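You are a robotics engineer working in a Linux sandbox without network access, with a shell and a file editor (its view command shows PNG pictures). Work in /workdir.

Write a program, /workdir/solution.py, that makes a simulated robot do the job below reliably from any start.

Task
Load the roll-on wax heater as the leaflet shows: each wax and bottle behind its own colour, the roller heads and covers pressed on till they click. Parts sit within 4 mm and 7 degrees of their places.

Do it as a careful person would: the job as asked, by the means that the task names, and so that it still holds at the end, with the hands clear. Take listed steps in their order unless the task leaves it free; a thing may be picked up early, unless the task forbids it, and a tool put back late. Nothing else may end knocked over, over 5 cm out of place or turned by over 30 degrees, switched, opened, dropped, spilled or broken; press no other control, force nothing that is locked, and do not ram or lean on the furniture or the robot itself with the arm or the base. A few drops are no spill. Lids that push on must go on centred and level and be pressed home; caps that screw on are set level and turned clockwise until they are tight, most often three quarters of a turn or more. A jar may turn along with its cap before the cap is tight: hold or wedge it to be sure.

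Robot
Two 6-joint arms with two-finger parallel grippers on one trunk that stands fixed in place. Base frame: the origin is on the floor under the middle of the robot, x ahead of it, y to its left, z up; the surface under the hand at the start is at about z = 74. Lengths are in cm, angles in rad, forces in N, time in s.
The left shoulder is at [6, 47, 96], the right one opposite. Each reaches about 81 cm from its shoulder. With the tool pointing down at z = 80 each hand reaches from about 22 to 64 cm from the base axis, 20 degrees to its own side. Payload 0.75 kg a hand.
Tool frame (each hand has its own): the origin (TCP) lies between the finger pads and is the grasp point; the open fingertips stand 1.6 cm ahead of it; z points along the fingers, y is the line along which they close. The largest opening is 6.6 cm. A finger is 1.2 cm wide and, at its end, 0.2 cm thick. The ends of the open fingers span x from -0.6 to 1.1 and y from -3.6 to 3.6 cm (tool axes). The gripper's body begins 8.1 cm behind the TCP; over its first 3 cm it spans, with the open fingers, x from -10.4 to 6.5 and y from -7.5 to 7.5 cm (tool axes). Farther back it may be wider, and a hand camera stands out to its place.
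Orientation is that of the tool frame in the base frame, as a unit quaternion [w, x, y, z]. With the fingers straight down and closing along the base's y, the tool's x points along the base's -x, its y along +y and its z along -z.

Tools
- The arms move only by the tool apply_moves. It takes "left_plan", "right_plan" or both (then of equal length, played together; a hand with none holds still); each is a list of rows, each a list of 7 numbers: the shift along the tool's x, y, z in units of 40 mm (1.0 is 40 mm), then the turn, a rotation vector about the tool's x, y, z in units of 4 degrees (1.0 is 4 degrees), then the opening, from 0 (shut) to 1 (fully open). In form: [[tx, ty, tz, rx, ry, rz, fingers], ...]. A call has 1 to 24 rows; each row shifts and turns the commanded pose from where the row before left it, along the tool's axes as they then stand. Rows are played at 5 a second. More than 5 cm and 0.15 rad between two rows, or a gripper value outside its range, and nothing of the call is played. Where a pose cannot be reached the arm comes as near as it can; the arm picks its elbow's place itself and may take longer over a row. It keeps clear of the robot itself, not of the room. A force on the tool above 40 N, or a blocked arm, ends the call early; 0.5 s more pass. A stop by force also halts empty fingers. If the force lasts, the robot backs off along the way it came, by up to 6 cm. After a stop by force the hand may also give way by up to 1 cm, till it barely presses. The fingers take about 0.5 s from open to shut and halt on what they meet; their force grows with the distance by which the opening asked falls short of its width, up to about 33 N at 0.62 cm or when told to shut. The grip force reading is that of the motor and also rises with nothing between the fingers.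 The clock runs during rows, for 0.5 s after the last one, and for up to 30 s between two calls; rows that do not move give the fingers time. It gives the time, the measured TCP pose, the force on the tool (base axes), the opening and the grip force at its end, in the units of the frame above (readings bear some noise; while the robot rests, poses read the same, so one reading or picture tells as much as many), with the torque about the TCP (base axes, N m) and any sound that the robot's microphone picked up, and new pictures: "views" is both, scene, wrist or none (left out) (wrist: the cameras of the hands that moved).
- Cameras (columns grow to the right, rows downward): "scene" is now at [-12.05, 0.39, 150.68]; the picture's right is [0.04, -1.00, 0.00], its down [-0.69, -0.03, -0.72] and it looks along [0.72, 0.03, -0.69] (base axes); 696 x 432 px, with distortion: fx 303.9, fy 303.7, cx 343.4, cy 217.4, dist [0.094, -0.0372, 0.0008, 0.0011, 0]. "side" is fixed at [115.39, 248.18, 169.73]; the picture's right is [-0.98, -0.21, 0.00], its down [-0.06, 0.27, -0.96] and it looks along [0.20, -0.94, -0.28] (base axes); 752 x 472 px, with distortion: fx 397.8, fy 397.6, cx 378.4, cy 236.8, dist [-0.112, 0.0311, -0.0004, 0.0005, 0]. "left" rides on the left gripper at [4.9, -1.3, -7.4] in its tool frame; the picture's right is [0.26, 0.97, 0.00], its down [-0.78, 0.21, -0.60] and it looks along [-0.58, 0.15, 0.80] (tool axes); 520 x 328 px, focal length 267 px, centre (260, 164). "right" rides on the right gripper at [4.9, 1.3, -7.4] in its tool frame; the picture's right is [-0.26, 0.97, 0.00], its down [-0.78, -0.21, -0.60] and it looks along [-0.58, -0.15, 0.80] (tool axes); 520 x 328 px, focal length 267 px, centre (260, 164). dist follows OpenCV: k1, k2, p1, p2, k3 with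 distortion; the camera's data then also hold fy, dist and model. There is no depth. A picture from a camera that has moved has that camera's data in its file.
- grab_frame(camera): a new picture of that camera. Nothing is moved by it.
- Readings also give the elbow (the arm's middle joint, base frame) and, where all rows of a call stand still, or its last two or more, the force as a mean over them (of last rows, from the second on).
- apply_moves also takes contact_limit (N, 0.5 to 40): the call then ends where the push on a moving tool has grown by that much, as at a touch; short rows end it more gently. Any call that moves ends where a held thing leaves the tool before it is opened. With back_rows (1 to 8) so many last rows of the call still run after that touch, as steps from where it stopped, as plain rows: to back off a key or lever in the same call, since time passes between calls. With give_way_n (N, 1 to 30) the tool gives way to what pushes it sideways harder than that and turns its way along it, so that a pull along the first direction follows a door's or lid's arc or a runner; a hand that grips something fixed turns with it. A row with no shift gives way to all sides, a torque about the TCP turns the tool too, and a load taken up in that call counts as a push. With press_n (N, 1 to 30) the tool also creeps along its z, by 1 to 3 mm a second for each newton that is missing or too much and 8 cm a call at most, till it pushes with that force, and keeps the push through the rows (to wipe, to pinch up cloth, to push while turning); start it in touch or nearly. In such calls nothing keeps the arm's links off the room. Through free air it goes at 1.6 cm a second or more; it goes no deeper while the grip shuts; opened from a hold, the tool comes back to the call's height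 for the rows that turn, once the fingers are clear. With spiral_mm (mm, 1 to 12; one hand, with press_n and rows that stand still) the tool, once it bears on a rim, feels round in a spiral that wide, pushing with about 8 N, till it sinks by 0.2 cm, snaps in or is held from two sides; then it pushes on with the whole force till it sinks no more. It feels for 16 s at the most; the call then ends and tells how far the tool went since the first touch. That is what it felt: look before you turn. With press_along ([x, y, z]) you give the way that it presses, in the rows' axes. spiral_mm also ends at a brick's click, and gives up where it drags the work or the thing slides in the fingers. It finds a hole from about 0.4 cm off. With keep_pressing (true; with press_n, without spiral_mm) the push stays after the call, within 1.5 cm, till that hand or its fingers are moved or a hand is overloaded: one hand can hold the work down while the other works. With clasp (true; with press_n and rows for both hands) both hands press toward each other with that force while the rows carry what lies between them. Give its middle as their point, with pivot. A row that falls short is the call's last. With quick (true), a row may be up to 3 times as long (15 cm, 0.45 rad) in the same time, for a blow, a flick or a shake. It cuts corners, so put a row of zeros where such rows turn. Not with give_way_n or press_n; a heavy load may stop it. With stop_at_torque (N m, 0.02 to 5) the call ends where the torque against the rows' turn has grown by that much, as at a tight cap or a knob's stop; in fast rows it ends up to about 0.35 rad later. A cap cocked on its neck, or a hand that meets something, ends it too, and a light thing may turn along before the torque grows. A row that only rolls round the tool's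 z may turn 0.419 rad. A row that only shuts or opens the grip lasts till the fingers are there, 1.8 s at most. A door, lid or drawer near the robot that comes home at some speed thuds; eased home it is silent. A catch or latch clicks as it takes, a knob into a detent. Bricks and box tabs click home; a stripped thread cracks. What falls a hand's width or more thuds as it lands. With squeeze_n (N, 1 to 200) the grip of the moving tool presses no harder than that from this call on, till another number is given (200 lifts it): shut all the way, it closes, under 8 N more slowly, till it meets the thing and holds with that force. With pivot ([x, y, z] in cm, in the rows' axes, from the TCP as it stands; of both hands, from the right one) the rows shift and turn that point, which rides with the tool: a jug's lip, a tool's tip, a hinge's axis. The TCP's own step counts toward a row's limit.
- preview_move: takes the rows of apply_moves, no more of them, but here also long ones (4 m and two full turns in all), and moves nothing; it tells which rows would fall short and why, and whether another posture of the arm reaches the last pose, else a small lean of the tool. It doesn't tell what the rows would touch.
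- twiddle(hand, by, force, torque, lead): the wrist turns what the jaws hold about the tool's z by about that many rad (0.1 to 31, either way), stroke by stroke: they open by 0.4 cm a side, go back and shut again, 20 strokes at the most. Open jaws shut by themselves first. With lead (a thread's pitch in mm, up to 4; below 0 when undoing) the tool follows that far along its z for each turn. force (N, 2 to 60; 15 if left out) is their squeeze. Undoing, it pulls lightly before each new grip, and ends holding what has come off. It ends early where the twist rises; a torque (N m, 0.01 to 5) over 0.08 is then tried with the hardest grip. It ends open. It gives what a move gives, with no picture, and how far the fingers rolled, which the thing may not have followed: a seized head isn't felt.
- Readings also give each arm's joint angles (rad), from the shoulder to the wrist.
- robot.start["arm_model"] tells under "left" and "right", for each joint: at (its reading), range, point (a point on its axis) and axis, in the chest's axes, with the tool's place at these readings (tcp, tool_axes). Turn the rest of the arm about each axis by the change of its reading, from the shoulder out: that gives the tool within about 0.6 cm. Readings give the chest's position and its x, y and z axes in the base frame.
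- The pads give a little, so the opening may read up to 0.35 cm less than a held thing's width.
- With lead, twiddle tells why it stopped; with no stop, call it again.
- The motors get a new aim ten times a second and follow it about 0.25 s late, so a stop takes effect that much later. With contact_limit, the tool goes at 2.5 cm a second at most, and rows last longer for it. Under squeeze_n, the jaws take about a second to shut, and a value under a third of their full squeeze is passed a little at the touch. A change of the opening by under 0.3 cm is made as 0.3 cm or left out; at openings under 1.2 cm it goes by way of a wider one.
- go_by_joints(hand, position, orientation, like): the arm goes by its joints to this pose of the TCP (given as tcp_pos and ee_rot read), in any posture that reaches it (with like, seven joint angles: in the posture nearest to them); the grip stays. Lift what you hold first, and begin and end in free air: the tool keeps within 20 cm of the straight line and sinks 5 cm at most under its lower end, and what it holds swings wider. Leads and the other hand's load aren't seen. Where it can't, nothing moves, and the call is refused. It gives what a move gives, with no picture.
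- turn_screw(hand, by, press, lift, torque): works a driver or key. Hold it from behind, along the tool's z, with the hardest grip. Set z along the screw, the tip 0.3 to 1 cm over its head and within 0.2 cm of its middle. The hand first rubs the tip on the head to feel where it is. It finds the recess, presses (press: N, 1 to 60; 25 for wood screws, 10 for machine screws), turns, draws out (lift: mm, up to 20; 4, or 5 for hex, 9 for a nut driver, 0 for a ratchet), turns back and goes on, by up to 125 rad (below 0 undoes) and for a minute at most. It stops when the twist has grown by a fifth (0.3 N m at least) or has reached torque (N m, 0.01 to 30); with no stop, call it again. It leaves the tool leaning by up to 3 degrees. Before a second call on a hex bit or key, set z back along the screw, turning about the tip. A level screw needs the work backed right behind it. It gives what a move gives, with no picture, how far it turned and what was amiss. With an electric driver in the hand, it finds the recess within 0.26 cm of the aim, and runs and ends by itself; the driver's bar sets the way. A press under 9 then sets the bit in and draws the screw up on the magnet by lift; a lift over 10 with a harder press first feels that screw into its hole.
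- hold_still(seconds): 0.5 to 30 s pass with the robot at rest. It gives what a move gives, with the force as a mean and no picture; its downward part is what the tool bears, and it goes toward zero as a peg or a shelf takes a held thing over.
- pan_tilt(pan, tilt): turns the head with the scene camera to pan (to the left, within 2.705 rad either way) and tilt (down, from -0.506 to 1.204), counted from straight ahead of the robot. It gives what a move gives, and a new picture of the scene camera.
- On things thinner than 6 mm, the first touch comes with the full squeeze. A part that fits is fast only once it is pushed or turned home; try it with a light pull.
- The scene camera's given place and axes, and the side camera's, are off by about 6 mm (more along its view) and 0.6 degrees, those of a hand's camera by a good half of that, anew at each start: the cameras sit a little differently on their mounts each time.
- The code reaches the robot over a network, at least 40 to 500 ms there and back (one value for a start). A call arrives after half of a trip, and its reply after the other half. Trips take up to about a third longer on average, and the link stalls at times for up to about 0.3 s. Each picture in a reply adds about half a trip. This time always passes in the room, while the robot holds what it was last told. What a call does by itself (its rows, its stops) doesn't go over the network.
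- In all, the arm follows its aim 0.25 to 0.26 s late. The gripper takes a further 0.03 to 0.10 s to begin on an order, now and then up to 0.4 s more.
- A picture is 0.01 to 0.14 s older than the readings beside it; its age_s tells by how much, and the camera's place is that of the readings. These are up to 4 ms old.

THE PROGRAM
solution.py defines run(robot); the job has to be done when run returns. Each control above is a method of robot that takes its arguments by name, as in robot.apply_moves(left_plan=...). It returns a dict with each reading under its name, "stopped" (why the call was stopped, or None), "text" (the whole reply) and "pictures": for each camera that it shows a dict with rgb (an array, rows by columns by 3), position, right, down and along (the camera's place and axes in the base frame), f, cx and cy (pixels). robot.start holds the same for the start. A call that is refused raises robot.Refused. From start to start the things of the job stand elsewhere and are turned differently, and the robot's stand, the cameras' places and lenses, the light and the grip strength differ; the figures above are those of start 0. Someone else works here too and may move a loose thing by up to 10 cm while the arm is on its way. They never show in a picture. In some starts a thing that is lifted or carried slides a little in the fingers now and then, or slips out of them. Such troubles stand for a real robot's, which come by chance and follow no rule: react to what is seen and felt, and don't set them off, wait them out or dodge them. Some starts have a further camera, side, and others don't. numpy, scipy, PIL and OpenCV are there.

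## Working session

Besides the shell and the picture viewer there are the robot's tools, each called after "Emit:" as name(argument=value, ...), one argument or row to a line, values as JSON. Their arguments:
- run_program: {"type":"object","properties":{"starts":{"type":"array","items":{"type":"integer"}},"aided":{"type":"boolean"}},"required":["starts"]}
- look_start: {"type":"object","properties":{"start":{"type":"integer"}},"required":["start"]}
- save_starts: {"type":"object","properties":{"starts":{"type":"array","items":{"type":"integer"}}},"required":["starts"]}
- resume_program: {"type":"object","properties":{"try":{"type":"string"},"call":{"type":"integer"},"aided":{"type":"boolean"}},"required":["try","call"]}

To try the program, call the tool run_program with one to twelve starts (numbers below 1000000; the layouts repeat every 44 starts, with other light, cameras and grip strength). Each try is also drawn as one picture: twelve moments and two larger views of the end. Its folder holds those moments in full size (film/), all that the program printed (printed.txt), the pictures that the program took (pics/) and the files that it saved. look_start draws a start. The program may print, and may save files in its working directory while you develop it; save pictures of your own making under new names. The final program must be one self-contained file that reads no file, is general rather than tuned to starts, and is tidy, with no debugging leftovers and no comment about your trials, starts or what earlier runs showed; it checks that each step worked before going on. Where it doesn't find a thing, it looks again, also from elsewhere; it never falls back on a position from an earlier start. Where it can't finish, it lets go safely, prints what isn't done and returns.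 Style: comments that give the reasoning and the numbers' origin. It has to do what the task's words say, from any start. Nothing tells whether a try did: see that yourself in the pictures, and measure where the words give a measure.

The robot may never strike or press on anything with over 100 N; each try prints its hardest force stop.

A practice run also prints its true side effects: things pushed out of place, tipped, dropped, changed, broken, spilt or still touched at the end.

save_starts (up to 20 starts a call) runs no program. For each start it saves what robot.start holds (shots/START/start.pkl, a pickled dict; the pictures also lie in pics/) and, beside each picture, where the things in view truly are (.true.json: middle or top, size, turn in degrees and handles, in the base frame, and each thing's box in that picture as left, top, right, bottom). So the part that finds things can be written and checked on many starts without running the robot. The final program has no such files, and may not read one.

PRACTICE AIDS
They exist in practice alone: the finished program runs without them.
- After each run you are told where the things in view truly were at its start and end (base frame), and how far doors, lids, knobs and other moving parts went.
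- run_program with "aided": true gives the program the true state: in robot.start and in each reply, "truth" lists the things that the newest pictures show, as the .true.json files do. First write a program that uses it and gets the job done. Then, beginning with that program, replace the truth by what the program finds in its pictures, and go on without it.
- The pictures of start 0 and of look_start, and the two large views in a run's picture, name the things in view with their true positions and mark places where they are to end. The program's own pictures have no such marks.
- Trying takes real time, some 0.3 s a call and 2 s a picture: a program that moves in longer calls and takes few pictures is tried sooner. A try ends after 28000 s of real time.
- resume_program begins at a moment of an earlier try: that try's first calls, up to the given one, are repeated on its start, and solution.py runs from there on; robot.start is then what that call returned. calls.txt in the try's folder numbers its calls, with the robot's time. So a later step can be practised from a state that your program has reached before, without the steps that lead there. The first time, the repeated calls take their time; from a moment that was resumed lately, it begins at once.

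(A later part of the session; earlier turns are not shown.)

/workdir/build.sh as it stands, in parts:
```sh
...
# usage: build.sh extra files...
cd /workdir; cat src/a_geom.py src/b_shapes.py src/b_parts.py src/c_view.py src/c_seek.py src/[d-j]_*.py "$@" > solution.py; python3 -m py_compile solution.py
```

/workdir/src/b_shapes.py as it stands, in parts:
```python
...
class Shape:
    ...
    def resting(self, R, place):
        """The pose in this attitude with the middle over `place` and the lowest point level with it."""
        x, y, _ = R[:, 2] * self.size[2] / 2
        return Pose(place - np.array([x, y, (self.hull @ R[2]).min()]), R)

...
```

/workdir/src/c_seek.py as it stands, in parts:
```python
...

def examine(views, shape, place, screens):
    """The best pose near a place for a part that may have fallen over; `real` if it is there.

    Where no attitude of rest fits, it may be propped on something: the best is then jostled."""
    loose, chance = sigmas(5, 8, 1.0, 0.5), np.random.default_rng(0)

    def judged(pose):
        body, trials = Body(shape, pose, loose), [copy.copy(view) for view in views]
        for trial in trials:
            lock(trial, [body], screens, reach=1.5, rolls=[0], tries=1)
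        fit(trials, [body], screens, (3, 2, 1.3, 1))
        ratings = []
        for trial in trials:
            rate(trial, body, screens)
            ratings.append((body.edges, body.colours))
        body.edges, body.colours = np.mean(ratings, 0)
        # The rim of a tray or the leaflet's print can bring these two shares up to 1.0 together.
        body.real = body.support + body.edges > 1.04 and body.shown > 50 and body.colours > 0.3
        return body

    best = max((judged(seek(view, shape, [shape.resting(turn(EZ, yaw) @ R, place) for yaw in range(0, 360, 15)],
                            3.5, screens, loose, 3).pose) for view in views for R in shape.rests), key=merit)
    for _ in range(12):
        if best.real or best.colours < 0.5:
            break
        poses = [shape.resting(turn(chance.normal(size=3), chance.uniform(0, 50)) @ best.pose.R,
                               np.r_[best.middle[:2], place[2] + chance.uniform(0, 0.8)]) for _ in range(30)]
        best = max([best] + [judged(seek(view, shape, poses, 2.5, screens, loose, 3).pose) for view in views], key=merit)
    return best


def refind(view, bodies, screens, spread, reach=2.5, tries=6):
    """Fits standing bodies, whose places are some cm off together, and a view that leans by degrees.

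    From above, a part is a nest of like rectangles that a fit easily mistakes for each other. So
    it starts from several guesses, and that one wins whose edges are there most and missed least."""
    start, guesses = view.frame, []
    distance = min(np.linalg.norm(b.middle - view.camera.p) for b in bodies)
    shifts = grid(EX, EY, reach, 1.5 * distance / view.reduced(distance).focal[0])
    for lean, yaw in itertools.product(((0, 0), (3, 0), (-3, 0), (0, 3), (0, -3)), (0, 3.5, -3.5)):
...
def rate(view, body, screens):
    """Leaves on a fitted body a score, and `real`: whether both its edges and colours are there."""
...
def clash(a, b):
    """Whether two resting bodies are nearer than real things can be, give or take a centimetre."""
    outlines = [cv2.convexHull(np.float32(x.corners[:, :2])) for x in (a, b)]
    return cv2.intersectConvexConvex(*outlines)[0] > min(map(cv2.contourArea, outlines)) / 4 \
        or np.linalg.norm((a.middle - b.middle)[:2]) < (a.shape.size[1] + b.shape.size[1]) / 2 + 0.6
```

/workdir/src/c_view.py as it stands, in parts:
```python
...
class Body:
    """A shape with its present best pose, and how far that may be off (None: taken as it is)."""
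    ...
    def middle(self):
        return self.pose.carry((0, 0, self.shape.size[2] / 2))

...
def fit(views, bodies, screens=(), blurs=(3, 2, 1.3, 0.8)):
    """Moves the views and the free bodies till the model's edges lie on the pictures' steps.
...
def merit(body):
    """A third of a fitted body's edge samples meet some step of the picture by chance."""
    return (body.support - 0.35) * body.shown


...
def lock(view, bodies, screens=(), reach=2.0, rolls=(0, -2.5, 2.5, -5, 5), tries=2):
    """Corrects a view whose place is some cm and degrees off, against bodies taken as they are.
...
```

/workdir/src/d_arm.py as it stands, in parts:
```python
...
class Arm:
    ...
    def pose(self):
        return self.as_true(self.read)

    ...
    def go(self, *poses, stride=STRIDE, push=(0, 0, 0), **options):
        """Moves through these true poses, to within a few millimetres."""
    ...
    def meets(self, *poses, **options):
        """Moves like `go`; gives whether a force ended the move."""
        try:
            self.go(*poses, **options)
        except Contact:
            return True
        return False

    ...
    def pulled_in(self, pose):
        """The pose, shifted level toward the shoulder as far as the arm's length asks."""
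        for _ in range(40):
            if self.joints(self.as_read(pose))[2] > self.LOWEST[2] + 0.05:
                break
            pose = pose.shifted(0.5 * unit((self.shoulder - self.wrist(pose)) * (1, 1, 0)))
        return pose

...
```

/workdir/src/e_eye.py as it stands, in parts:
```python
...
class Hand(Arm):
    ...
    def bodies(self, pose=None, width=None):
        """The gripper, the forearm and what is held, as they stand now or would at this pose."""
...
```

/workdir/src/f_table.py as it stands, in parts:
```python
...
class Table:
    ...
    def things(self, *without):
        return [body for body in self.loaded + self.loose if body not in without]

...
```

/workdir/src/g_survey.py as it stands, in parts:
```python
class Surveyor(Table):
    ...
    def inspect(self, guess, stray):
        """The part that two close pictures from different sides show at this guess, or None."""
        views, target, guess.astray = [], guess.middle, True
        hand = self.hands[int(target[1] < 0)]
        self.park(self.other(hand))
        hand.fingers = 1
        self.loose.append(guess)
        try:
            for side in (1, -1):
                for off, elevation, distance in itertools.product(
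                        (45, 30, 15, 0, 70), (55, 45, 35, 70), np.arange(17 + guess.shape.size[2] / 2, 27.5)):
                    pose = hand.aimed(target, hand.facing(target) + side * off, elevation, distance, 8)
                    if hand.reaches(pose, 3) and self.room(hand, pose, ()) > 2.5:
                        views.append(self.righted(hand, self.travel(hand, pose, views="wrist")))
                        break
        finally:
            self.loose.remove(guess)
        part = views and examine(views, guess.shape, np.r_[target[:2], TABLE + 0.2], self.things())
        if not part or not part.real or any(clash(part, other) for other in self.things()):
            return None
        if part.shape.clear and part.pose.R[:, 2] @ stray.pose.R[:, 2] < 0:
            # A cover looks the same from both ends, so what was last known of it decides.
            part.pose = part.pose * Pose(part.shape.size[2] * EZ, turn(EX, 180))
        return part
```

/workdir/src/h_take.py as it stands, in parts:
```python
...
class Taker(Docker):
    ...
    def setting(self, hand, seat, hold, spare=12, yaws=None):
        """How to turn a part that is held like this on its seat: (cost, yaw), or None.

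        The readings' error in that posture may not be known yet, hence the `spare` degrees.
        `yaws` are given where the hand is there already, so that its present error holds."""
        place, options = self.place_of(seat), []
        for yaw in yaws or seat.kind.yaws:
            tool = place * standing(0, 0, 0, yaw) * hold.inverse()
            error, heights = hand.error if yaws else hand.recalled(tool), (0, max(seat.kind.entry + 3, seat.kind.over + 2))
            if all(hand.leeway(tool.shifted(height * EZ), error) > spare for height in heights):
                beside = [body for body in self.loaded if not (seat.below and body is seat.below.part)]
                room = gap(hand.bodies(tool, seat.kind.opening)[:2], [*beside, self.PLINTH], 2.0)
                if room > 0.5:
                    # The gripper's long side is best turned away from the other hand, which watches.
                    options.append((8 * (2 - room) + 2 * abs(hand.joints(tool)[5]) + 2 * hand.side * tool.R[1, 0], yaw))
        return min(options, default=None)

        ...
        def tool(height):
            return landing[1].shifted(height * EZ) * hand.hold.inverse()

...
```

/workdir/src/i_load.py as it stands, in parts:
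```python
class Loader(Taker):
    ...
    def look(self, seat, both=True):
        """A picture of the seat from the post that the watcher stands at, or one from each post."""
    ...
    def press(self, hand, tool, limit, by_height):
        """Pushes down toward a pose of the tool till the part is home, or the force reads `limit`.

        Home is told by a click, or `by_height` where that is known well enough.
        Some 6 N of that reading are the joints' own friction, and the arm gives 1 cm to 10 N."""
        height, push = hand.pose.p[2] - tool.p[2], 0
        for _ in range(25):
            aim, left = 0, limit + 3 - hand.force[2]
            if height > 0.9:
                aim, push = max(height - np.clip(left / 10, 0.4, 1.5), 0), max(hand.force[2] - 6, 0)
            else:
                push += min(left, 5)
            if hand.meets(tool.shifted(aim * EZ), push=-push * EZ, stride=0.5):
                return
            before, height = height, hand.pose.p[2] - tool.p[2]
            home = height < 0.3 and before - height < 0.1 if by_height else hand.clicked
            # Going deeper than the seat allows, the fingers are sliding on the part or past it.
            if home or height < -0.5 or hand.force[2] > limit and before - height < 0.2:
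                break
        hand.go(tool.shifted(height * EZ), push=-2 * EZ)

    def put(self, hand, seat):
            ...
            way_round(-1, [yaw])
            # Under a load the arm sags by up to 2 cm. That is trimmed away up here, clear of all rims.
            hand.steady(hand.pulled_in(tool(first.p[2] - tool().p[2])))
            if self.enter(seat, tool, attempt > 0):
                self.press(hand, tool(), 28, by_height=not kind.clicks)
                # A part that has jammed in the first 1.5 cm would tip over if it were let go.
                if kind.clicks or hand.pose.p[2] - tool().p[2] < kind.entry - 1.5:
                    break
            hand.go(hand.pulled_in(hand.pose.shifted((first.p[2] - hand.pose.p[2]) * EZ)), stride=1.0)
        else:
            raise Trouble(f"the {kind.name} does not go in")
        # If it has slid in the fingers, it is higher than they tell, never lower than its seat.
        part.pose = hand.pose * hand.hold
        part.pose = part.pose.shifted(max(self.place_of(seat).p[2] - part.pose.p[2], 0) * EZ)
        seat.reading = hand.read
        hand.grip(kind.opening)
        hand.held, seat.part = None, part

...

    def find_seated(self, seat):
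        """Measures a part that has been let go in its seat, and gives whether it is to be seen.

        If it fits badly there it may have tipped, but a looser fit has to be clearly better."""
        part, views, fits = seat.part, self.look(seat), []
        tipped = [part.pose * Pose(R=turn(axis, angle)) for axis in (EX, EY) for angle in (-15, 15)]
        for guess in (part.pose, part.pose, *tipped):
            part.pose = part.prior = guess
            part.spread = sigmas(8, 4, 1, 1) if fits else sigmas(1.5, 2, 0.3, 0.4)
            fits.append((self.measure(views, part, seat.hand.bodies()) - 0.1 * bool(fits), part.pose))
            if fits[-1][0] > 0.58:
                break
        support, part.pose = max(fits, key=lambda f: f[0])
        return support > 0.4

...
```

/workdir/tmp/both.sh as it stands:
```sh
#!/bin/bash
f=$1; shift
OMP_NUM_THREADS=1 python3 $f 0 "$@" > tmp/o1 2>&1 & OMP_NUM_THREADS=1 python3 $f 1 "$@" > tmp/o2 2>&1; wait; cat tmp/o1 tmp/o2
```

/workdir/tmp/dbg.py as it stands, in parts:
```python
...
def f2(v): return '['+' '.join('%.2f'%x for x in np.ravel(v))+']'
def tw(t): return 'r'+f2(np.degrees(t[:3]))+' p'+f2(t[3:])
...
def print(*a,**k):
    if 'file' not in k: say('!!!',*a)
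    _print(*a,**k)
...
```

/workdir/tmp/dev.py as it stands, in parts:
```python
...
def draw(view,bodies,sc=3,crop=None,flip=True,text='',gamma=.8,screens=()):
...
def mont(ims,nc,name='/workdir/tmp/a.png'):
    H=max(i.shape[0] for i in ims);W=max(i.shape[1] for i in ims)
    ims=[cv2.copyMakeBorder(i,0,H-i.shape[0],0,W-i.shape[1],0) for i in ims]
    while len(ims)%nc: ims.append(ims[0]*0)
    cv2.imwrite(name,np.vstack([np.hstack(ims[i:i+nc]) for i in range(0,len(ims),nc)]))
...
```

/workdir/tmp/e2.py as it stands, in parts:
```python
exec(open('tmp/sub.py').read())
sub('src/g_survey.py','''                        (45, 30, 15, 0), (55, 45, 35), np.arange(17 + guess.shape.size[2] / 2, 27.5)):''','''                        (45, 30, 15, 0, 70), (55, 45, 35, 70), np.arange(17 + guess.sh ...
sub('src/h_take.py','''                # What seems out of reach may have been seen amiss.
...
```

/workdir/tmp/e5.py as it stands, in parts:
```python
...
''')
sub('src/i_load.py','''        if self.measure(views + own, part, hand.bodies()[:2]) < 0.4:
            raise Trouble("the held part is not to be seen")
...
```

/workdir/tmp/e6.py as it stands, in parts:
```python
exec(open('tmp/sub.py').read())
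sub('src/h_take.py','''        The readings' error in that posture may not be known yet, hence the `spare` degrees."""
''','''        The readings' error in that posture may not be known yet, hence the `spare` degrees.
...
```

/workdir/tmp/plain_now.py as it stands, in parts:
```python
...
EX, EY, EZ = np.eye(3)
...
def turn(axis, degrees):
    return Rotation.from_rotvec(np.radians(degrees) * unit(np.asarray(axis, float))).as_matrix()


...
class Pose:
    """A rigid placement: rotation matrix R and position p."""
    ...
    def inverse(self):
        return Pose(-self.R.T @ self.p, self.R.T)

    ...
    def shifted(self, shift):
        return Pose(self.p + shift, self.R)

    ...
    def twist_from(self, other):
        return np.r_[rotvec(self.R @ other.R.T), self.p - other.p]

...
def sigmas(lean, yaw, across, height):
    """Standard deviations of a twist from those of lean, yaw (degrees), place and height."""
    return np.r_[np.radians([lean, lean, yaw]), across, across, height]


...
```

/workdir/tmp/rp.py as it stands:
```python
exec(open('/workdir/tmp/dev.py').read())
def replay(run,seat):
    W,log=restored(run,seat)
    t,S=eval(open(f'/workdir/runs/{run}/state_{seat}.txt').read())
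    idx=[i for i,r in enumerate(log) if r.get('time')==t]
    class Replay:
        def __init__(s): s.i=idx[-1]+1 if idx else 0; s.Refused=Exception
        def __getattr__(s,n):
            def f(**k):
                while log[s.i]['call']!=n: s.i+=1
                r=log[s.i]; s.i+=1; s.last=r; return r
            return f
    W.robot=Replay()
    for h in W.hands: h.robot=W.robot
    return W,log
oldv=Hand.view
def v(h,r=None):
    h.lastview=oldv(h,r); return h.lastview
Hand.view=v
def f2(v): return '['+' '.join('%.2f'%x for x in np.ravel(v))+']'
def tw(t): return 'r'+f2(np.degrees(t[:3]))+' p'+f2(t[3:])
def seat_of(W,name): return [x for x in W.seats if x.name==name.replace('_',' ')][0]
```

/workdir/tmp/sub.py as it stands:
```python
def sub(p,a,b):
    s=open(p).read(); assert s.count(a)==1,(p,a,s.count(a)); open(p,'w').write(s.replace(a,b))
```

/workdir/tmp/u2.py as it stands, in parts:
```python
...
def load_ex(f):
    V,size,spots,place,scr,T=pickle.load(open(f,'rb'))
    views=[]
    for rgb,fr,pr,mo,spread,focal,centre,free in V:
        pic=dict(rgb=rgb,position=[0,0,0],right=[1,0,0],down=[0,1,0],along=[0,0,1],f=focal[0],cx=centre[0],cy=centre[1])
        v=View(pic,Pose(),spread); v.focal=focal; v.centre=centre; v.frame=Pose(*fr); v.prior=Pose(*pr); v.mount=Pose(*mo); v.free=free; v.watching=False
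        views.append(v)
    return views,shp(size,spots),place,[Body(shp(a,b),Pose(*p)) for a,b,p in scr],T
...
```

View /workdir/tmp/a.png

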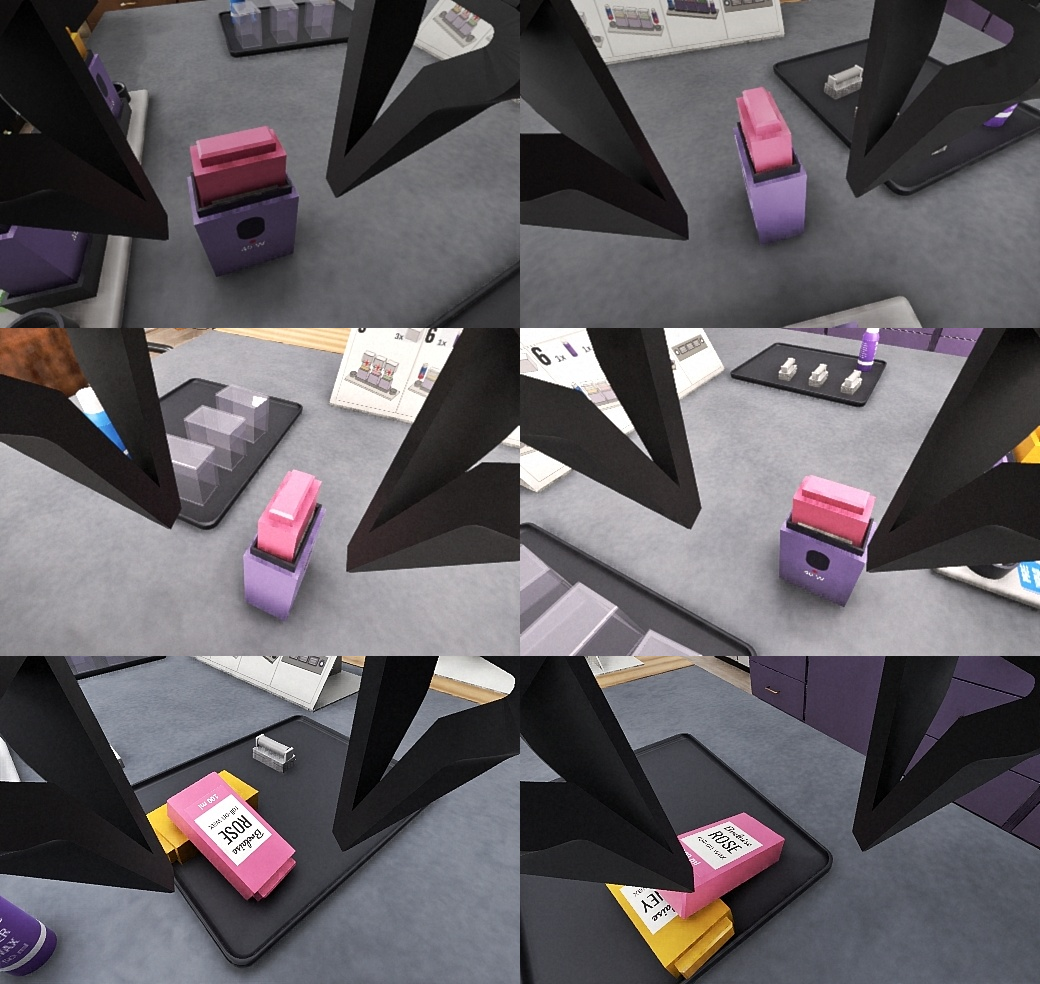

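```bash
cd /workdir; cat > tmp/u4.py <<'EOF'
exec(open('/workdir/tmp/rp.py').read())
f=open(f'/workdir/runs/{sys.argv[1]}/log.pkl','rb'); last=None
for i in range(1,int(sys.argv[3])):
    r=pickle.load(f)
    if i<int(sys.argv[2]) or not r.get('truth'): continue
    s=' | '.join('%s %s t%d y%d'%(t['name'][-10:],t['centre'],t['tilt'],t['yaw']) for t in r['truth'] if abs(t['centre'][0]-28.5)<2.5 and abs(t['centre'][1]-float(sys.argv[4]))<3)
    if s!=last: print(i,r['call'],s)
    last=s
EOF
python3 tmp/u4.py 043_start4414 168 270 8.5; ls runs/043_start4414/m02[0-2]*; ls runs/043_start4414/m017*
```

```text
168 grab_frame hand piece [28.5, 9.2, 79.6] t0 y93 |  cartridge [28.5, 8.1, 91.4] t2 y-86
169 apply_moves hand piece [28.5, 9.2, 79.6] t0 y93 |  cartridge [28.6, 8.1, 91.4] t2 y-86
170 apply_moves hand piece [28.5, 9.2, 79.6] t0 y93 |  cartridge [28.6, 8.1, 91.3] t2 y-86
171 apply_moves hand piece [28.5, 9.2, 79.6] t0 y93 |  cartridge [28.6, 9.3, 90.6] t2 y-87
172 apply_moves hand piece [28.5, 9.2, 79.6] t0 y93 |  cartridge [28.3, 9.4, 91.2] t1 y-87
173 apply_moves hand piece [28.5, 9.2, 79.6] t0 y93 |  cartridge [28.2, 9.5, 90.4] t1 y-87
174 apply_moves hand piece [28.5, 9.2, 79.6] t0 y93 |  cartridge [28.2, 9.2, 89.6] t1 y-87
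175 apply_moves hand piece [28.5, 9.2, 79.6] t0 y93 |  cartridge [28.3, 9.3, 90.0] t0 y-87
177 apply_moves hand piece [28.5, 9.2, 79.7] t0 y93 |  cartridge [28.6, 9.3, 88.7] t1 y-87
178 apply_moves hand piece [28.5, 9.2, 79.7] t0 y93 |  cartridge [28.6, 9.4, 88.7] t1 y-87
181 apply_moves hand piece [28.5, 9.2, 79.7] t0 y93 |  cartridge [28.6, 9.3, 88.7] t1 y-87
182 apply_moves hand piece [28.5, 9.1, 79.7] t0 y93 |  cartridge [28.6, 9.3, 88.7] t1 y-87
184 apply_moves hand piece [28.5, 9.2, 79.7] t0 y93 |  cartridge [28.6, 9.3, 88.7] t1 y-87
186 apply_moves hand piece [28.5, 9.2, 79.7] t0 y93 |  cartridge [28.6, 9.4, 88.7] t1 y-87
203 apply_moves hand piece [28.4, 9.1, 80.7] t0 y93 |  cartridge [28.5, 9.3, 89.7] t1 y-87
204 apply_moves hand piece [28.6, 8.9, 82.4] t1 y93 |  cartridge [28.7, 9.1, 91.4] t1 y-87
206 apply_moves hand piece [28.7, 9.0, 82.6] t0 y93 |  cartridge [28.7, 9.2, 91.7] t1 y-87
207 apply_moves hand piece [28.7, 9.0, 82.7] t0 y93 |  cartridge [28.7, 9.2, 91.8] t1 y-87
208 apply_moves hand piece [28.7, 8.7, 82.0] t1 y92 |  cartridge [28.8, 8.7, 91.1] t0 y-88
209 apply_moves hand piece [28.7, 9.2, 82.5] t1 y92 |  cartridge [28.8, 9.1, 91.6] t1 y-88
210 apply_moves hand piece [28.5, 9.1, 81.4] t2 y92 |  cartridge [28.6, 9.0, 90.5] t1 y-88
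211 apply_moves hand piece [29.0, 9.4, 81.7] t3 y92 |  cartridge [29.0, 9.1, 90.8] t2 y-88
212 apply_moves hand piece [29.0, 9.1, 81.5] t4 y92 |  cartridge [28.8, 9.1, 90.5] t1 y-88
214 apply_moves hand piece [29.0, 9.1, 81.5] t4 y91 |  cartridge [28.7, 9.1, 90.5] t1 y-89
215 apply_moves hand piece [28.9, 9.2, 81.5] t5 y91 |  cartridge [28.7, 9.1, 90.5] t1 y-89
216 apply_moves hand piece [29.0, 9.3, 81.6] t4 y90 |  cartridge [28.9, 9.4, 90.5] t2 y-90
219 apply_moves hand piece [29.0, 9.3, 81.5] t4 y90 |  cartridge [28.9, 9.4, 90.5] t2 y-90
220 apply_moves hand piece [29.0, 9.2, 81.5] t5 y91 |  cartridge [28.9, 9.4, 90.5] t2 y-89
222 apply_moves hand piece [28.9, 9.2, 81.5] t5 y91 |  cartridge [28.9, 9.3, 90.5] t2 y-89
223 apply_moves hand piece [28.9, 9.2, 81.5] t5 y91 |  cartridge [28.8, 9.3, 90.4] t2 y-89
224 apply_moves hand piece [28.3, 9.1, 81.2] t13 y92 |  cartridge [27.6, 9.1, 89.9] t3 y-88
225 apply_moves hand piece [28.2, 9.1, 81.2] t13 y92 |  cartridge [27.6, 9.1, 89.8] t3 y-88
226 apply_moves hand piece [28.3, 9.2, 81.2] t13 y93 |  cartridge [27.6, 9.2, 89.8] t2 y-87
227 apply_moves hand piece [28.4, 9.0, 83.1] t13 y92 |  cartridge [27.7, 9.1, 91.7] t2 y-88
228 grab_frame hand piece [28.4, 9.1, 83.2] t13 y92 |  cartridge [27.7, 9.1, 91.8] t2 y-88
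229 apply_moves hand piece [28.5, 9.1, 83.2] t13 y92 |  cartridge [27.7, 9.1, 91.9] t2 y-88
230 apply_moves hand piece [28.5, 9.1, 83.2] t13 y92 |  cartridge [27.8, 9.2, 91.8] t2 y-88
231 apply_moves hand piece [30.0, 8.7, 82.5] t14 y91 |  cartridge [29.1, 9.0, 91.1] t2 y-89
232 apply_moves hand piece [29.8, 8.9, 82.5] t14 y91 |  cartridge [29.0, 9.0, 91.1] t2 y-89
233 apply_moves hand piece [29.9, 9.0, 82.0] t14 y91 |  cartridge [29.0, 9.1, 90.6] t1 y-89
234 apply_moves hand piece [29.8, 9.1, 81.6] t14 y91 |  cartridge [28.9, 9.1, 90.2] t1 y-89
235 apply_moves hand piece [29.6, 9.1, 81.5] t14 y92 |  cartridge [28.7, 9.2, 90.2] t1 y-88
237 apply_moves hand piece [29.6, 9.1, 81.6] t14 y92 |  cartridge [28.8, 9.2, 90.3] t1 y-89
238 apply_moves hand piece [29.6, 9.2, 81.7] t14 y91 |  cartridge [28.8, 9.2, 90.4] t1 y-89
239 apply_moves hand piece [29.7, 9.1, 81.7] t14 y91 |  cartridge [28.9, 9.1, 90.3] t1 y-89
241 apply_moves hand piece [29.7, 9.0, 81.8] t14 y91 |  cartridge [28.9, 9.1, 90.4] t2 y-89
242 apply_moves hand piece [29.7, 9.0, 81.9] t14 y91 |  cartridge [28.9, 9.0, 90.5] t2 y-89
243 apply_moves hand piece [29.6, 9.3, 81.6] t14 y91 |  cartridge [28.7, 9.4, 90.2] t1 y-89
245 apply_moves hand piece [29.6, 9.2, 81.6] t14 y91 |  cartridge [28.7, 9.3, 90.3] t1 y-89
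246 apply_moves hand piece [29.6, 9.2, 81.7] t14 y91 |  cartridge [28.7, 9.3, 90.3] t1 y-89
247 apply_moves hand piece [29.5, 9.2, 81.5] t14 y91 |  cartridge [28.7, 9.1, 90.1] t2 y-89
249 apply_moves hand piece [29.4, 9.1, 81.5] t14 y91 |  cartridge [28.6, 9.1, 90.1] t2 y-89
250 apply_moves hand piece [29.6, 9.1, 83.3] t13 y91 |  cartridge [28.8, 9.0, 91.9] t2 y-89
252 apply_moves hand piece [29.6, 9.1, 83.3] t13 y91 |  cartridge [28.8, 9.1, 91.9] t2 y-89
253 apply_moves hand piece [29.7, 9.1, 83.3] t13 y91 |  cartridge [28.9, 9.1, 91.9] t2 y-89
254 apply_moves hand piece [29.8, 8.7, 82.1] t13 y91 |  cartridge [29.1, 9.1, 90.7] t3 y-89
255 apply_moves hand piece [29.9, 8.8, 82.1] t13 y91 |  cartridge [29.2, 9.0, 90.7] t2 y-89
256 apply_moves hand piece [29.9, 8.9, 81.9] t13 y91 |  cartridge [29.1, 9.1, 90.5] t2 y-89
257 apply_moves hand piece [29.9, 9.2, 81.6] t13 y91 |  cartridge [29.1, 9.3, 90.3] t2 y-89
258 apply_moves hand piece [29.6, 9.2, 81.6] t13 y91 |  cartridge [28.8, 9.3, 90.2] t2 y-89
260 apply_moves hand piece [29.6, 9.1, 81.6] t13 y91 |  cartridge [28.8, 9.3, 90.2] t2 y-89
261 apply_moves hand piece [29.6, 9.1, 81.7] t13 y91 |  cartridge [28.8, 9.2, 90.3] t2 y-89
262 apply_moves hand piece [29.6, 9.1, 81.5] t14 y91 |  cartridge [28.8, 9.1, 90.1] t1 y-89
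263 apply_moves hand piece [29.6, 9.1, 81.5] t14 y91 |  cartridge [28.7, 9.1, 90.1] t1 y-89
264 apply_moves hand piece [29.5, 9.3, 81.5] t14 y93 |  cartridge [28.6, 9.3, 90.1] t1 y-87
265 apply_moves hand piece [29.7, 9.4, 83.6] t13 y92 |  cartridge [28.8, 9.4, 92.2] t1 y-88
266 apply_moves hand piece [29.6, 9.2, 85.0] t13 y92 |  cartridge [28.8, 9.3, 93.6] t2 y-88
267 apply_moves hand piece [29.6, 9.3, 85.3] t13 y92 |  cartridge [28.8, 9.3, 93.9] t1 y-88
268 apply_moves 
runs/043_start4414/m0207.jpg
runs/043_start4414/m0215.jpg
runs/043_start4414/m0219.jpg
runs/043_start4414/m0223.jpg
runs/043_start4414/m0170.jpg
runs/043_start4414/m0176.jpg
```

```bash
cd /workdir; rm -rf src_bak_0330; cp -r src src_bak_0330; python3 - <<'EOF'
exec(open('tmp/sub.py').read())
sub('src/i_load.py','''        height, push = hand.pose.p[2] - tool.p[2], 0
        for _ in range(25):
            aim, left = 0, limit + 3 - hand.force[2]
            if height > 0.9:
                aim, push = max(height - np.clip(left / 10, 0.4, 1.5), 0), max(hand.force[2] - 6, 0)
            else:
                push += min(left, 5)
            if hand.meets(tool.shifted(aim * EZ), push=-push * EZ, stride=0.5):
                return
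            before, height = height, hand.pose.p[2] - tool.p[2]
            home = height < 0.3 and before - height < 0.1 if by_height else hand.clicked
            # Going deeper than the seat allows, the fingers are sliding on the part or past it.
            if home or height < -0.5 or hand.force[2] > limit and before - height < 0.2:
                break
''','''        height, push, sunk = hand.pose.p[2] - tool.p[2], 0, np.inf
        for _ in range(25):
            left = limit + 3 - hand.force[2]
            aim = max(height - np.clip(left / 10, 0.4, 1.5), 0) if height > 0.9 else 0
            # While the part slides, the push is kept. Where it stands or is nearly home, it grows.
            push = max(hand.force[2] - 6, 0) if height > 0.9 and sunk > 0.2 else push + min(left, 5)
            if hand.meets(tool.shifted(aim * EZ), push=-push * EZ, stride=0.5):
                return
            sunk = height - (hand.pose.p[2] - tool.p[2])
            height -= sunk
            home = height < 0.3 and sunk < 0.1 if by_height else hand.clicked
            # Going deeper than the seat allows, the fingers are sliding on the part or past it.
            if home or height < -0.5 or hand.force[2] > limit and sunk < 0.2:
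                break
''')
sub('src/i_load.py','''                    break
            hand.go(hand.pulled_in(hand.pose.shifted((first.p[2] - hand.pose.p[2]) * EZ)), stride=1.0)
''','''                    break
            if seat.below and self.sticks(seat):
                self.press(hand, tool(), 35, by_height=not kind.clicks)
                break
            hand.go(hand.pulled_in(hand.pose.shifted((first.p[2] - hand.pose.p[2]) * EZ)), stride=1.0)
''')
sub('src/i_load.py','''    def find_seated(self, seat):''','''    def sticks(self, seat):
        """Whether the held part sticks in a tight mouth, so that it takes its receiver up with it.

        It is raised by 1.5 cm for this, which leaves a hand piece within its socket."""
        hand, receiver, low = seat.hand, seat.below.part, seat.hand.pose
        hand.go(hand.pulled_in(low.shifted(1.5 * EZ)), stride=0.5)
        view, = self.look(seat, both=False)
        view.prior, view.spread = view.frame, sigmas(0.05, 0.05, 0.02, 0.02)
        stayed, risen = (Body(receiver.shape, receiver.pose.shifted(shift), sigmas(2, 2, 0.15, 0.15))
                         for shift in (0, hand.pose.p - low.p))
        for body in (stayed, risen):
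            fit([view], [body], [*self.things(receiver), *hand.bodies()], (3.5, 2.5, 1.6, 1.0))
        return risen.support > stayed.support

    def find_seated(self, seat):''')
sub('src/h_take.py','''                if room > 0.5:
''','''                if room > 0.15 + spare / 30:
''')
sub('src/h_take.py','''        The readings' error in that posture may not be known yet, hence the `spare` degrees.
''','''        Ahead of the grip, the readings' error in that posture and the true hold are not known yet:
        hence the `spare` degrees for the joints, and a third as many millimetres for the hand.
''')
sub('src/g_survey.py','''        if not part or not part.real or any(clash(part, other) for other in self.things()):
''','''        if not part or not part.real or any(clash(part, other) for other in self.things(self.dock)):
''')
EOF
cat > tmp/v1.py <<'EOF'
_seek=seek
def seek(view,shape,poses,reach,screens=(),spread=sigmas(0.7,8,1.0,0.1),tries=1): return _seek(view,shape,poses,reach,screens,spread,6 if tries==3 else tries)
P=[p for p in P if any(k in p[0] for k in ('4418','4431','start7/'))]
EOF
tmp/both.sh tmp/u3.py P tmp/v1.py | sort -k2 | cut -c1-150
```

```text
OK  026_start7/ex01.pkl wax hand piece tilt 8 v2 err 0.3 lean 8 sup 0.66 edges 0.39 col 0.77 shown 188 real True 3s
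OK  026_start7/ex02.pkl oney wax cartridge tilt 90 v2 err 0.3 lean 90 sup 0.84 edges 0.52 col 1.00 shown 170 real True 4s
OK  026_start7/ex03.pkl roller head tilt 111 v2 err 0.3 lean 112 sup 0.79 edges 0.45 col 0.85 shown 124 real True 3s
OK  026_start7/ex04.pkl roller head tilt 0 v2 err 0.4 lean 2 sup 0.84 edges 0.38 col 0.79 shown 89 real True 3s
OK  026_start7/ex05.pkl wax oil bottle tilt 0 v2 err 0.2 lean 0 sup 0.84 edges 0.45 col 0.97 shown 106 real True 1s
OK  026_start7/ex06.pkl roller head tilt 111 v2 err 0.3 lean 112 sup 0.80 edges 0.46 col 0.76 shown 90 real True 3s
OK  026_start7/ex09.pkl rose wax cartridge tilt 112 v2 err 0.8 lean 109 sup 0.84 edges 0.52 col 0.99 shown 187 real True 2s
OK  026_start7/ex17.pkl wax oil bottle tilt 90 v2 err 0.1 lean 91 sup 0.85 edges 0.36 col 0.75 shown 99 real True 1s
OK  026_start7/ex18.pkl wax oil bottle tilt 0 v2 err 0.2 lean 1 sup 0.82 edges 0.45 col 0.98 shown 113 real True 1s
OK  026_start7/ex19.pkl wax oil bottle tilt 0 v2 err 0.2 lean 1 sup 0.83 edges 0.43 col 0.99 shown 108 real True 1s
OK  042_start4418/ex01.pkl oney wax cartridge tilt 0 v2 err 0.3 lean 1 sup 0.83 edges 0.57 col 0.98 shown 149 real True 2s
OK  043_start4418/ex35.pkl roller head tilt 90 v2 err 0.1 lean 90 sup 0.74 edges 0.43 col 0.71 shown 92 real True 3s
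OK  043_start4418/ex47.pkl roller head tilt 90 v2 err 0.1 lean 89 sup 0.75 edges 0.42 col 0.71 shown 92 real True 3s
OK  043_start4418/ex82.pkl roller head tilt 90 v2 err 0.1 lean 89 sup 0.76 edges 0.40 col 0.71 shown 92 real True 3s
OK  043_start4418/ex93.pkl wax oil bottle tilt 0 v2 err 0.2 lean 1 sup 0.82 edges 0.49 col 1.00 shown 107 real True 1s
OK  043_start4431/ex07.pkl oney wax cartridge tilt 90 v2 err 0.7 lean 90 sup 0.78 edges 0.41 col 0.85 shown 165 real True 2s
OK  043_start4431/ex08.pkl oney wax cartridge tilt 90 v2 err 0.8 lean 91 sup 0.74 edges 0.42 col 0.89 shown 176 real True 2s
OK  043_start4431/ex16.pkl oney wax cartridge tilt 90 v2 err 0.1 lean 90 sup 0.81 edges 0.44 col 0.86 shown 164 real True 2s
OK  043_start4431/ex17.pkl oney wax cartridge tilt 90 v2 err 0.6 lean 90 sup 0.76 edges 0.45 col 0.89 shown 174 real True 2s
OK  043_start4431/ex19.pkl wax oil bottle tilt 0 v2 err 0.5 lean 1 sup 0.80 edges 0.43 col 0.97 shown 106 real True 1s
OK  043_start4431/ex20.pkl oney wax cartridge tilt 90 v2 err 0.1 lean 89 sup 0.81 edges 0.44 col 1.00 shown 145 real True 2s
OK  043_start4431/ex22.pkl oney wax cartridge tilt 90 v2 err 0.5 lean 90 sup 0.75 edges 0.44 col 0.97 shown 161 real True 3s
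OK  043_start4431/ex31.pkl oney wax cartridge tilt 90 v2 err 0.1 lean 89 sup 0.81 edges 0.42 col 1.00 shown 160 real True 3s
OK  043_start4431/ex32.pkl oney wax cartridge tilt 90 v2 err 0.1 lean 90 sup 0.82 edges 0.40 col 0.82 shown 141 real True 3s
BAD 026_start7/ex07.pkl rose wax cartridge tilt 112 v2 err 1.1 lean 73 sup 0.67 edges 0.40 col 0.84 shown 168 real True 2s
BAD 026_start7/ex08.pkl rose wax cartridge tilt 112 v2 err 1.0 lean 72 sup 0.74 edges 0.46 col 0.91 shown 171 real True 2s
BAD 026_start7/ex10.pkl rose wax cartridge tilt 112 v2 err 0.7 lean 79 sup 0.68 edges 0.38 col 0.96 shown 158 real True 2s
BAD 026_start7/ex11.pkl rose wax cartridge tilt 112 v2 err 0.7 lean 69 sup 0.74 edges 0.47 col 0.82 shown 177 real True 2s
BAD 026_start7/ex12.pkl rose wax cartridge tilt 112 v2 err 0.9 lean 77 sup 0.70 edges 0.36 col 0.87 shown 144 real True 2s
BAD 026_start7/ex14.pkl rose wax cartridge tilt 112 v2 err 1.5 lean 101 sup 0.63 edges 0.42 col 0.91 shown 158 real True 2s
BAD 026_start7/ex15.pkl rose wax cartridge tilt 112 v2 err 0.8 lean 81 sup 0.65 edges 0.44 col 0.92 shown 138 real True 2s
BAD 026_start7/ex16.pkl rose wax cartridge tilt 112 v2 err 0.5 lean 71 sup 0.74 edges 0.46 col 0.85 shown 188 real True 3s
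BAD 026_start7/ex20.pkl rose wax cartridge tilt 112 v2 err 1.1 lean 65 sup 0.72 edges 0.44 col 0.87 shown 163 real True 3s
BAD 026_start7/ex21.pkl rose wax cartridge tilt 112 v2 err 0.8 lean 78 sup 0.67 edges 0.41 col 0.97 shown 175 real True 3s
BAD 043_start4418/ex01.pkl roller head tilt 90 v2 err 1.0 lean 113 sup 0.66 edges 0.36 col 0.84 shown 114 real False 10s
BAD 043_start4418/ex124.pkl roller head tilt 90 v2 err 0.9 lean 113 sup 0.68 edges 0.34 col 0.75 shown 115 real False 9s
BAD 043_start4418/ex94.pkl roller head tilt 90 v1 err 1.0 lean 115 sup 0.64 edges 0.31 col 0.98 shown 61 real False 4s
BAD 043_start4431/ex01.pkl oney wax cartridge tilt 90 v2 err 1.6 lean 93 sup 0.51 edges 0.23 col 0.43 shown 138 real False 2s
BAD 043_start4431/ex09.pkl oney wax cartridge tilt 90 v2 err 3.3 lean 90 sup 0.56 edges 0.28 col 0.37 shown 98 real False 2s
BAD 043_start4431/ex18.pkl oney wax cartridge tilt 90 v2 err 0.5 lean 89 sup 0.51 edges 0.23 col 0.50 shown 151 real False 2s
BAD 043_start4431/ex21.pkl oney wax cartridge tilt 90 v2 err 0.7 lean 88 sup 0.50 edges 0.26 col 0.43 shown 129 real False 2s
BAD 043_start4431/ex23.pkl oney wax cartridge tilt 90 v2 err 1.4 lean 85 sup 0.51 edges 0.28 col 0.48 shown 107 real False 2s
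BAD 043_start4431/ex30.pkl oney wax cartridge tilt 90 v2 err 1.7 lean 101 sup 0.44 edges 0.26 col 0.44 shown 112 real False 2s
```

```bash
cd /workdir; python3 - <<'EOF'
exec(open('tmp/sub.py').read())
sub('src/c_seek.py','''    for _ in range(12):
        if best.real or best.colours < 0.5:
            break
        poses = [shape.resting(turn(chance.normal(size=3), chance.uniform(0, 50)) @ best.pose.R,
                               np.r_[best.middle[:2], place[2] + chance.uniform(0, 0.8)]) for _ in range(30)]
        best = max([best] + [judged(seek(view, shape, poses, 2.5, screens, loose, 3).pose) for view in views], key=merit)
    return best
''','''    middle, before = Pose(shape.size[2] / 2 * EZ), None
    for _ in range(10):
        if best is before and best.real or best.colours < 0.35:
            break
        if best is before:
            tries = [shape.resting(turn(chance.normal(size=3), chance.uniform(0, 50)) @ best.pose.R,
                                   np.r_[best.middle[:2], place[2] + chance.uniform(0, 0.8)]) for _ in range(30)]
            poses = [seek(view, shape, tries, 2.5, screens, loose, 3).pose for view in views]
        else:
            poses = [best.pose * middle * Pose(R=turn(*step)) * middle.inverse()
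                     for step in [(EX, 180), (EZ, 45), (EZ, -45), *itertools.product((EX, EY, EZ), (-22, 22))]]
        before, best = best, max([best, *map(judged, poses)], key=merit)
    return best
''')
sub('src/c_seek.py','''    Where no attitude of rest fits, it may be propped on something: the best is then jostled."""''','''    It may be propped on something, so the best attitude of rest is turned in steps, also end for
    end, while that fits better. If it still fits badly, it is jostled at random."""''')
EOF
time tmp/both.sh tmp/u3.py P > tmp/exP2.txt; grep -c OK tmp/exP2.txt; sort -k2 tmp/exP2.txt | grep BAD | grep -v "3201\|start82" | cut -c1-170 
```

```text
139
BAD 026_start7/ex12.pkl rose wax cartridge tilt 112 v2 err 0.9 lean 77 sup 0.70 edges 0.36 col 0.87 shown 144 real True 2s
BAD 026_start9/ex05.pkl heater cover tilt 0 v2 err 0.4 lean 179 sup 0.82 edges 0.57 col 0.96 shown 109 real True 3s
BAD 029_start32/ex01.pkl heater cover tilt 0 v2 err 0.5 lean 178 sup 0.80 edges 0.54 col 0.72 shown 131 real True 3s
BAD 035_start3007/ex06.pkl heater cover tilt 180 v2 err 0.8 lean 0 sup 0.79 edges 0.48 col 0.74 shown 124 real True 4s
BAD 039_start3007/ex01.pkl heater cover tilt 0 v2 err 0.2 lean 4 sup 0.79 edges 0.20 col 0.43 shown 40 real False 5s
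BAD 040_start3007/ex06.pkl heater cover tilt 0 v2 err 0.5 lean 178 sup 0.76 edges 0.47 col 0.82 shown 123 real True 3s
BAD 043_start4414/ex103.pkl roller head tilt 111 v2 err 0.9 lean 110 sup 0.63 edges 0.21 col 0.62 shown 72 real False 8s
BAD 043_start4414/ex146.pkl roller head tilt 111 v2 err 1.8 lean 118 sup 0.43 edges 0.17 col 0.77 shown 105 real False 8s
BAD 043_start4414/ex156.pkl roller head tilt 111 v2 err 1.9 lean 50 sup 0.49 edges 0.16 col 0.67 shown 76 real False 9s
BAD 043_start4414/ex18.pkl roller head tilt 111 v2 err 7.8 lean 48 sup 0.65 edges 0.30 col 0.36 shown 95 real False 10s
BAD 043_start4414/ex211.pkl roller head tilt 111 v2 err 1.1 lean 9 sup 0.44 edges 0.17 col 0.63 shown 83 real False 8s
BAD 043_start4414/ex222.pkl roller head tilt 111 v2 err 1.1 lean 4 sup 0.42 edges 0.19 col 0.68 shown 96 real False 9s
BAD 043_start4414/ex66.pkl roller head tilt 111 v2 err 0.9 lean 23 sup 0.44 edges 0.20 col 0.62 shown 93 real False 8s
BAD 043_start4418/ex01.pkl roller head tilt 90 v2 err 1.0 lean 113 sup 0.66 edges 0.36 col 0.84 shown 114 real False 8s
BAD 043_start4418/ex124.pkl roller head tilt 90 v2 err 1.0 lean 113 sup 0.68 edges 0.34 col 0.77 shown 114 real False 8s
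BAD 043_start4418/ex94.pkl roller head tilt 90 v1 err 0.8 lean 75 sup 0.70 edges 0.26 col 0.96 shown 59 real False 3s
BAD 043_start4431/ex07.pkl oney wax cartridge tilt 90 v2 err 1.3 lean 87 sup 0.56 edges 0.19 col 0.72 shown 146 real False 8s
real	6m26.709s
user	12m32.488s
sys	0m1.759s
```

```bash
cd /workdir; cat > tmp/u5.py <<'EOF'
import sys; sys.argv=sys.argv[:1]
exec(open('/workdir/tmp/u2.py').read())
ims=[]
for n in (1,124):
    views,shape,place,scr,T=load_ex(f'/workdir/runs/043_start4418/ex{n:02d}.pkl')
    pose=shape.resting(turn(EZ,48)@turn(EX,90),np.array([37.9,-1.7,74]))
    for tries in (1,2):
        body=Body(shape,pose,sigmas(5,8,1,.5)); trials=[copy.copy(v) for v in views]
        for t in trials: print(lock(t,[body],scr,reach=1.5,rolls=[0],tries=tries),tw(t.frame.twist_from(t.prior)),t.spread)
        fit(trials,[body],scr,(3,2,1.3,1))
        r=[(rate(t,body,scr),body.edges,body.colours) for t in trials]
        print(n,f2(body.middle),body.pose.lean,body.support,body.shown,merit(body),r)
    ims+=[draw(t,[body],sc=3,screens=scr,crop=(130,140,220,150)) for t in trials]
mont(ims,2)
EOF
python3 tmp/u5.py
```

```text
0.8197362809561461 r[-0.04 -0.27 -0.04] p[0.01 -0.02 0.05] [0.02 0.02 0.02 0.25 0.25 0.25]
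0.63745003387 r[-0.22 0.61 -0.06] p[0.05 -0.16 0.01] [0.02 0.02 0.02 0.25 0.25 0.25]
1 [37.96 -1.59 75.03] 85.91572809388117 0.7162588707780086 90.09292697675554 32.997333699592076 [(np.True_, np.float64(0.42382430246054204), np.float64(0.696100733496926)), (np.True_, np.float64(0.5043387350943024), np.float64(0.6769123375415802))]
0.8197362809561461 r[-0.04 -0.27 -0.04] p[0.01 -0.02 0.05] [0.02 0.02 0.02 0.25 0.25 0.25]
0.63745003387 r[-0.22 0.61 -0.06] p[0.05 -0.16 0.01] [0.02 0.02 0.02 0.25 0.25 0.25]
1 [37.96 -1.59 75.03] 85.91572809388117 0.7162588707780086 90.09292697675554 32.997333699592076 [(np.True_, np.float64(0.42382430246054204), np.float64(0.696100733496926)), (np.True_, np.float64(0.5043387350943024), np.float64(0.6769123375415802))]
0.8125762293983655 r[-0.14 -0.37 -0.01] p[0.07 -0.10 0.08] [0.02 0.02 0.02 0.25 0.25 0.25]
0.6617998384536835 r[0.49 0.04 0.41] p[0.02 0.07 0.04] [0.02 0.02 0.02 0.25 0.25 0.25]
124 [37.85 -1.67 75.02] 88.81910116486982 0.7223577126339811 88.94302969446817 33.11862309176843 [(np.True_, np.float64(0.43882376140351914), np.float64(0.7270199954509735)), (np.True_, np.float64(0.39723898232117083), np.float64(0.6593938853059497))]
0.8125762293983655 r[-0.14 -0.37 -0.01] p[0.07 -0.10 0.08] [0.02 0.02 0.02 0.25 0.25 0.25]
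0.6617998384536835 r[0.49 0.04 0.41] p[0.02 0.07 0.04] [0.02 0.02 0.02 0.25 0.25 0.25]
124 [37.85 -1.67 75.02] 88.81910116486982 0.7223577126339811 88.94302969446817 33.11862309176843 [(np.True_, np.float64(0.43882376140351914), np.float64(0.7270199954509735)), (np.True_, np.float64(0.39723898232117083), np.float64(0.6593938853059497))]
```

```bash
cd /workdir; python3 - <<'EOF'
import re
s=open('src/c_seek.py').read()
a=s.index('def examine('); b=s.index('def refind(')
body=s[a:b].replace('key=merit','key=worth').replace('''    best = max((judged(seek''','''    def worth(body):
        return (body.support + body.edges - 0.75) * body.shown

    best = max((judged(seek''')
open('src/c_seek.py','w').write(s[:a]+body+s[b:]); print(body)
EOF
time tmp/both.sh tmp/u3.py P > tmp/exP2.txt; grep -c OK tmp/exP2.txt; sort -k2 tmp/exP2.txt | grep BAD | grep -v "3201\|start82\|cover" | cut -c1-170 
```

```text
def examine(views, shape, place, screens):
    """The best pose near a place for a part that may have fallen over; `real` if it is there.

    It may be propped on something, so the best attitude of rest is turned in steps, also end for
    end, while that fits better. If it still fits badly, it is jostled at random."""
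    loose, chance = sigmas(5, 8, 1.0, 0.5), np.random.default_rng(0)

    def judged(pose):
        body, trials = Body(shape, pose, loose), [copy.copy(view) for view in views]
        for trial in trials:
            lock(trial, [body], screens, reach=1.5, rolls=[0], tries=1)
        fit(trials, [body], screens, (3, 2, 1.3, 1))
        ratings = []
        for trial in trials:
            rate(trial, body, screens)
            ratings.append((body.edges, body.colours))
        body.edges, body.colours = np.mean(ratings, 0)
        # The rim of a tray or the leaflet's print can bring these two shares up to 1.0 together.
        body.real = body.support + body.edges > 1.04 and body.shown > 50 and body.colours > 0.3
        return body

    def worth(body):
        return (body.support + body.edges - 0.75) * body.shown

    best = max((judged(seek(view, shape, [shape.resting(turn(EZ, yaw) @ R, place) for yaw in range(0, 360, 15)],
                            3.5, screens, loose, 3).pose) for view in views for R in shape.rests), key=worth)
    middle, before = Pose(shape.size[2] / 2 * EZ), None
    for _ in range(10):
        if best is before and best.real or best.colours < 0.35:
            break
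        if best is before:
            tries = [shape.resting(turn(chance.normal(size=3), chance.uniform(0, 50)) @ best.pose.R,
                                   np.r_[best.middle[:2], place[2] + chance.uniform(0, 0.8)]) for _ in range(30)]
            poses = [seek(view, shape, tries, 2.5, screens, loose, 3).pose for view in views]
        else:
            poses = [best.pose * middle * Pose(R=turn(*step)) * middle.inverse()
                     for step in [(EX, 180), (EZ, 45), (EZ, -45), *itertools.product((EX, EY, EZ), (-22, 22))]]
        before, best = best, max([best, *map(judged, poses)], key=worth)
    return best



139
BAD 026_start7/ex08.pkl rose wax cartridge tilt 112 v2 err 3.0 lean 71 sup 0.71 edges 0.44 col 1.00 shown 131 real True 4s
BAD 043_start4414/ex103.pkl roller head tilt 111 v2 err 0.9 lean 110 sup 0.64 edges 0.21 col 0.62 shown 72 real False 8s
BAD 043_start4414/ex146.pkl roller head tilt 111 v2 err 1.4 lean 23 sup 0.46 edges 0.19 col 0.49 shown 74 real False 8s
BAD 043_start4414/ex156.pkl roller head tilt 111 v2 err 1.9 lean 50 sup 0.49 edges 0.16 col 0.67 shown 76 real False 9s
BAD 043_start4414/ex18.pkl roller head tilt 111 v2 err 5.6 lean 53 sup 0.57 edges 0.22 col 0.64 shown 97 real False 8s
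BAD 043_start4414/ex211.pkl roller head tilt 111 v2 err 1.1 lean 25 sup 0.41 edges 0.16 col 0.64 shown 70 real False 7s
BAD 043_start4414/ex222.pkl roller head tilt 111 v2 err 1.3 lean 24 sup 0.44 edges 0.18 col 0.61 shown 82 real False 7s
BAD 043_start4414/ex66.pkl roller head tilt 111 v2 err 1.0 lean 27 sup 0.43 edges 0.18 col 0.59 shown 76 real False 7s
BAD 043_start4418/ex94.pkl roller head tilt 90 v1 err 0.3 lean 92 sup 0.82 edges 0.46 col 0.75 shown 36 real False 3s
BAD 043_start4431/ex09.pkl oney wax cartridge tilt 90 v2 err 3.3 lean 95 sup 0.56 edges 0.11 col 0.05 shown 56 real False 2s
real	6m24.844s
user	12m27.993s
sys	0m1.871s
```

```bash
cd /workdir; time tmp/both.sh tmp/u3.py N > tmp/exN2.txt; grep -c OK tmp/exN2.txt; grep BAD tmp/exN2.txt | cut -c1-170; awk '{for(i=1;i<=NF;i++){if($i=="sup")s=$(i+1); if($i=="edges")e=$(i+1)}; print s+e, $0}' tmp/exN2.txt | sort -rn | head -12 | cut -c1-150
```

```text
64
BAD 026_start7/ex13.pkl [] [] v2 err 0.0 lean 112 sup 0.83 edges 0.52 col 0.97 shown 170 real True 5s
1.35 BAD 026_start7/ex13.pkl [] [] v2 err 0.0 lean 112 sup 0.83 edges 0.52 col 0.97 shown 170 real True 5s
1 OK  043_start4418/ex07.pkl [] [] v2 err 0.0 lean 17 sup 0.62 edges 0.38 col 0.73 shown 56 real False 7s
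0.95 OK  043_start4414/ex130.pkl [] [] v1 err 0.0 lean 80 sup 0.50 edges 0.45 col 0.57 shown 50 real False 4s
0.93 OK  043_start4414/ex216.pkl [] [] v2 err 0.0 lean 74 sup 0.58 edges 0.35 col 0.72 shown 99 real False 8s
0.92 OK  043_start4414/ex62.pkl [] [] v2 err 0.0 lean 41 sup 0.61 edges 0.31 col 0.64 shown 72 real False 8s
0.91 OK  043_start4418/ex130.pkl [] [] v2 err 0.0 lean 68 sup 0.62 edges 0.29 col 0.58 shown 73 real False 9s
0.9 OK  043_start4414/ex109.pkl [] [] v2 err 0.0 lean 44 sup 0.63 edges 0.27 col 0.66 shown 73 real False 8s
0.89 OK  043_start4414/ex81.pkl [] [] v2 err 0.0 lean 70 sup 0.62 edges 0.27 col 0.69 shown 75 real False 7s
0.89 OK  043_start4414/ex141.pkl [] [] v1 err 0.0 lean 36 sup 0.60 edges 0.29 col 0.75 shown 41 real False 4s
0.88 OK  043_start4418/ex19.pkl [] [] v2 err 0.0 lean 6 sup 0.64 edges 0.24 col 0.52 shown 81 real False 8s
0.88 OK  043_start4414/ex26.pkl [] [] v2 err 0.0 lean 87 sup 0.61 edges 0.27 col 0.64 shown 49 real False 6s
0.88 OK  043_start4414/ex204.pkl [] [] v2 err 0.0 lean 77 sup 0.60 edges 0.28 col 0.39 shown 84 real False 8s
real	4m4.948s
user	7m52.093s
sys	0m0.438s
```

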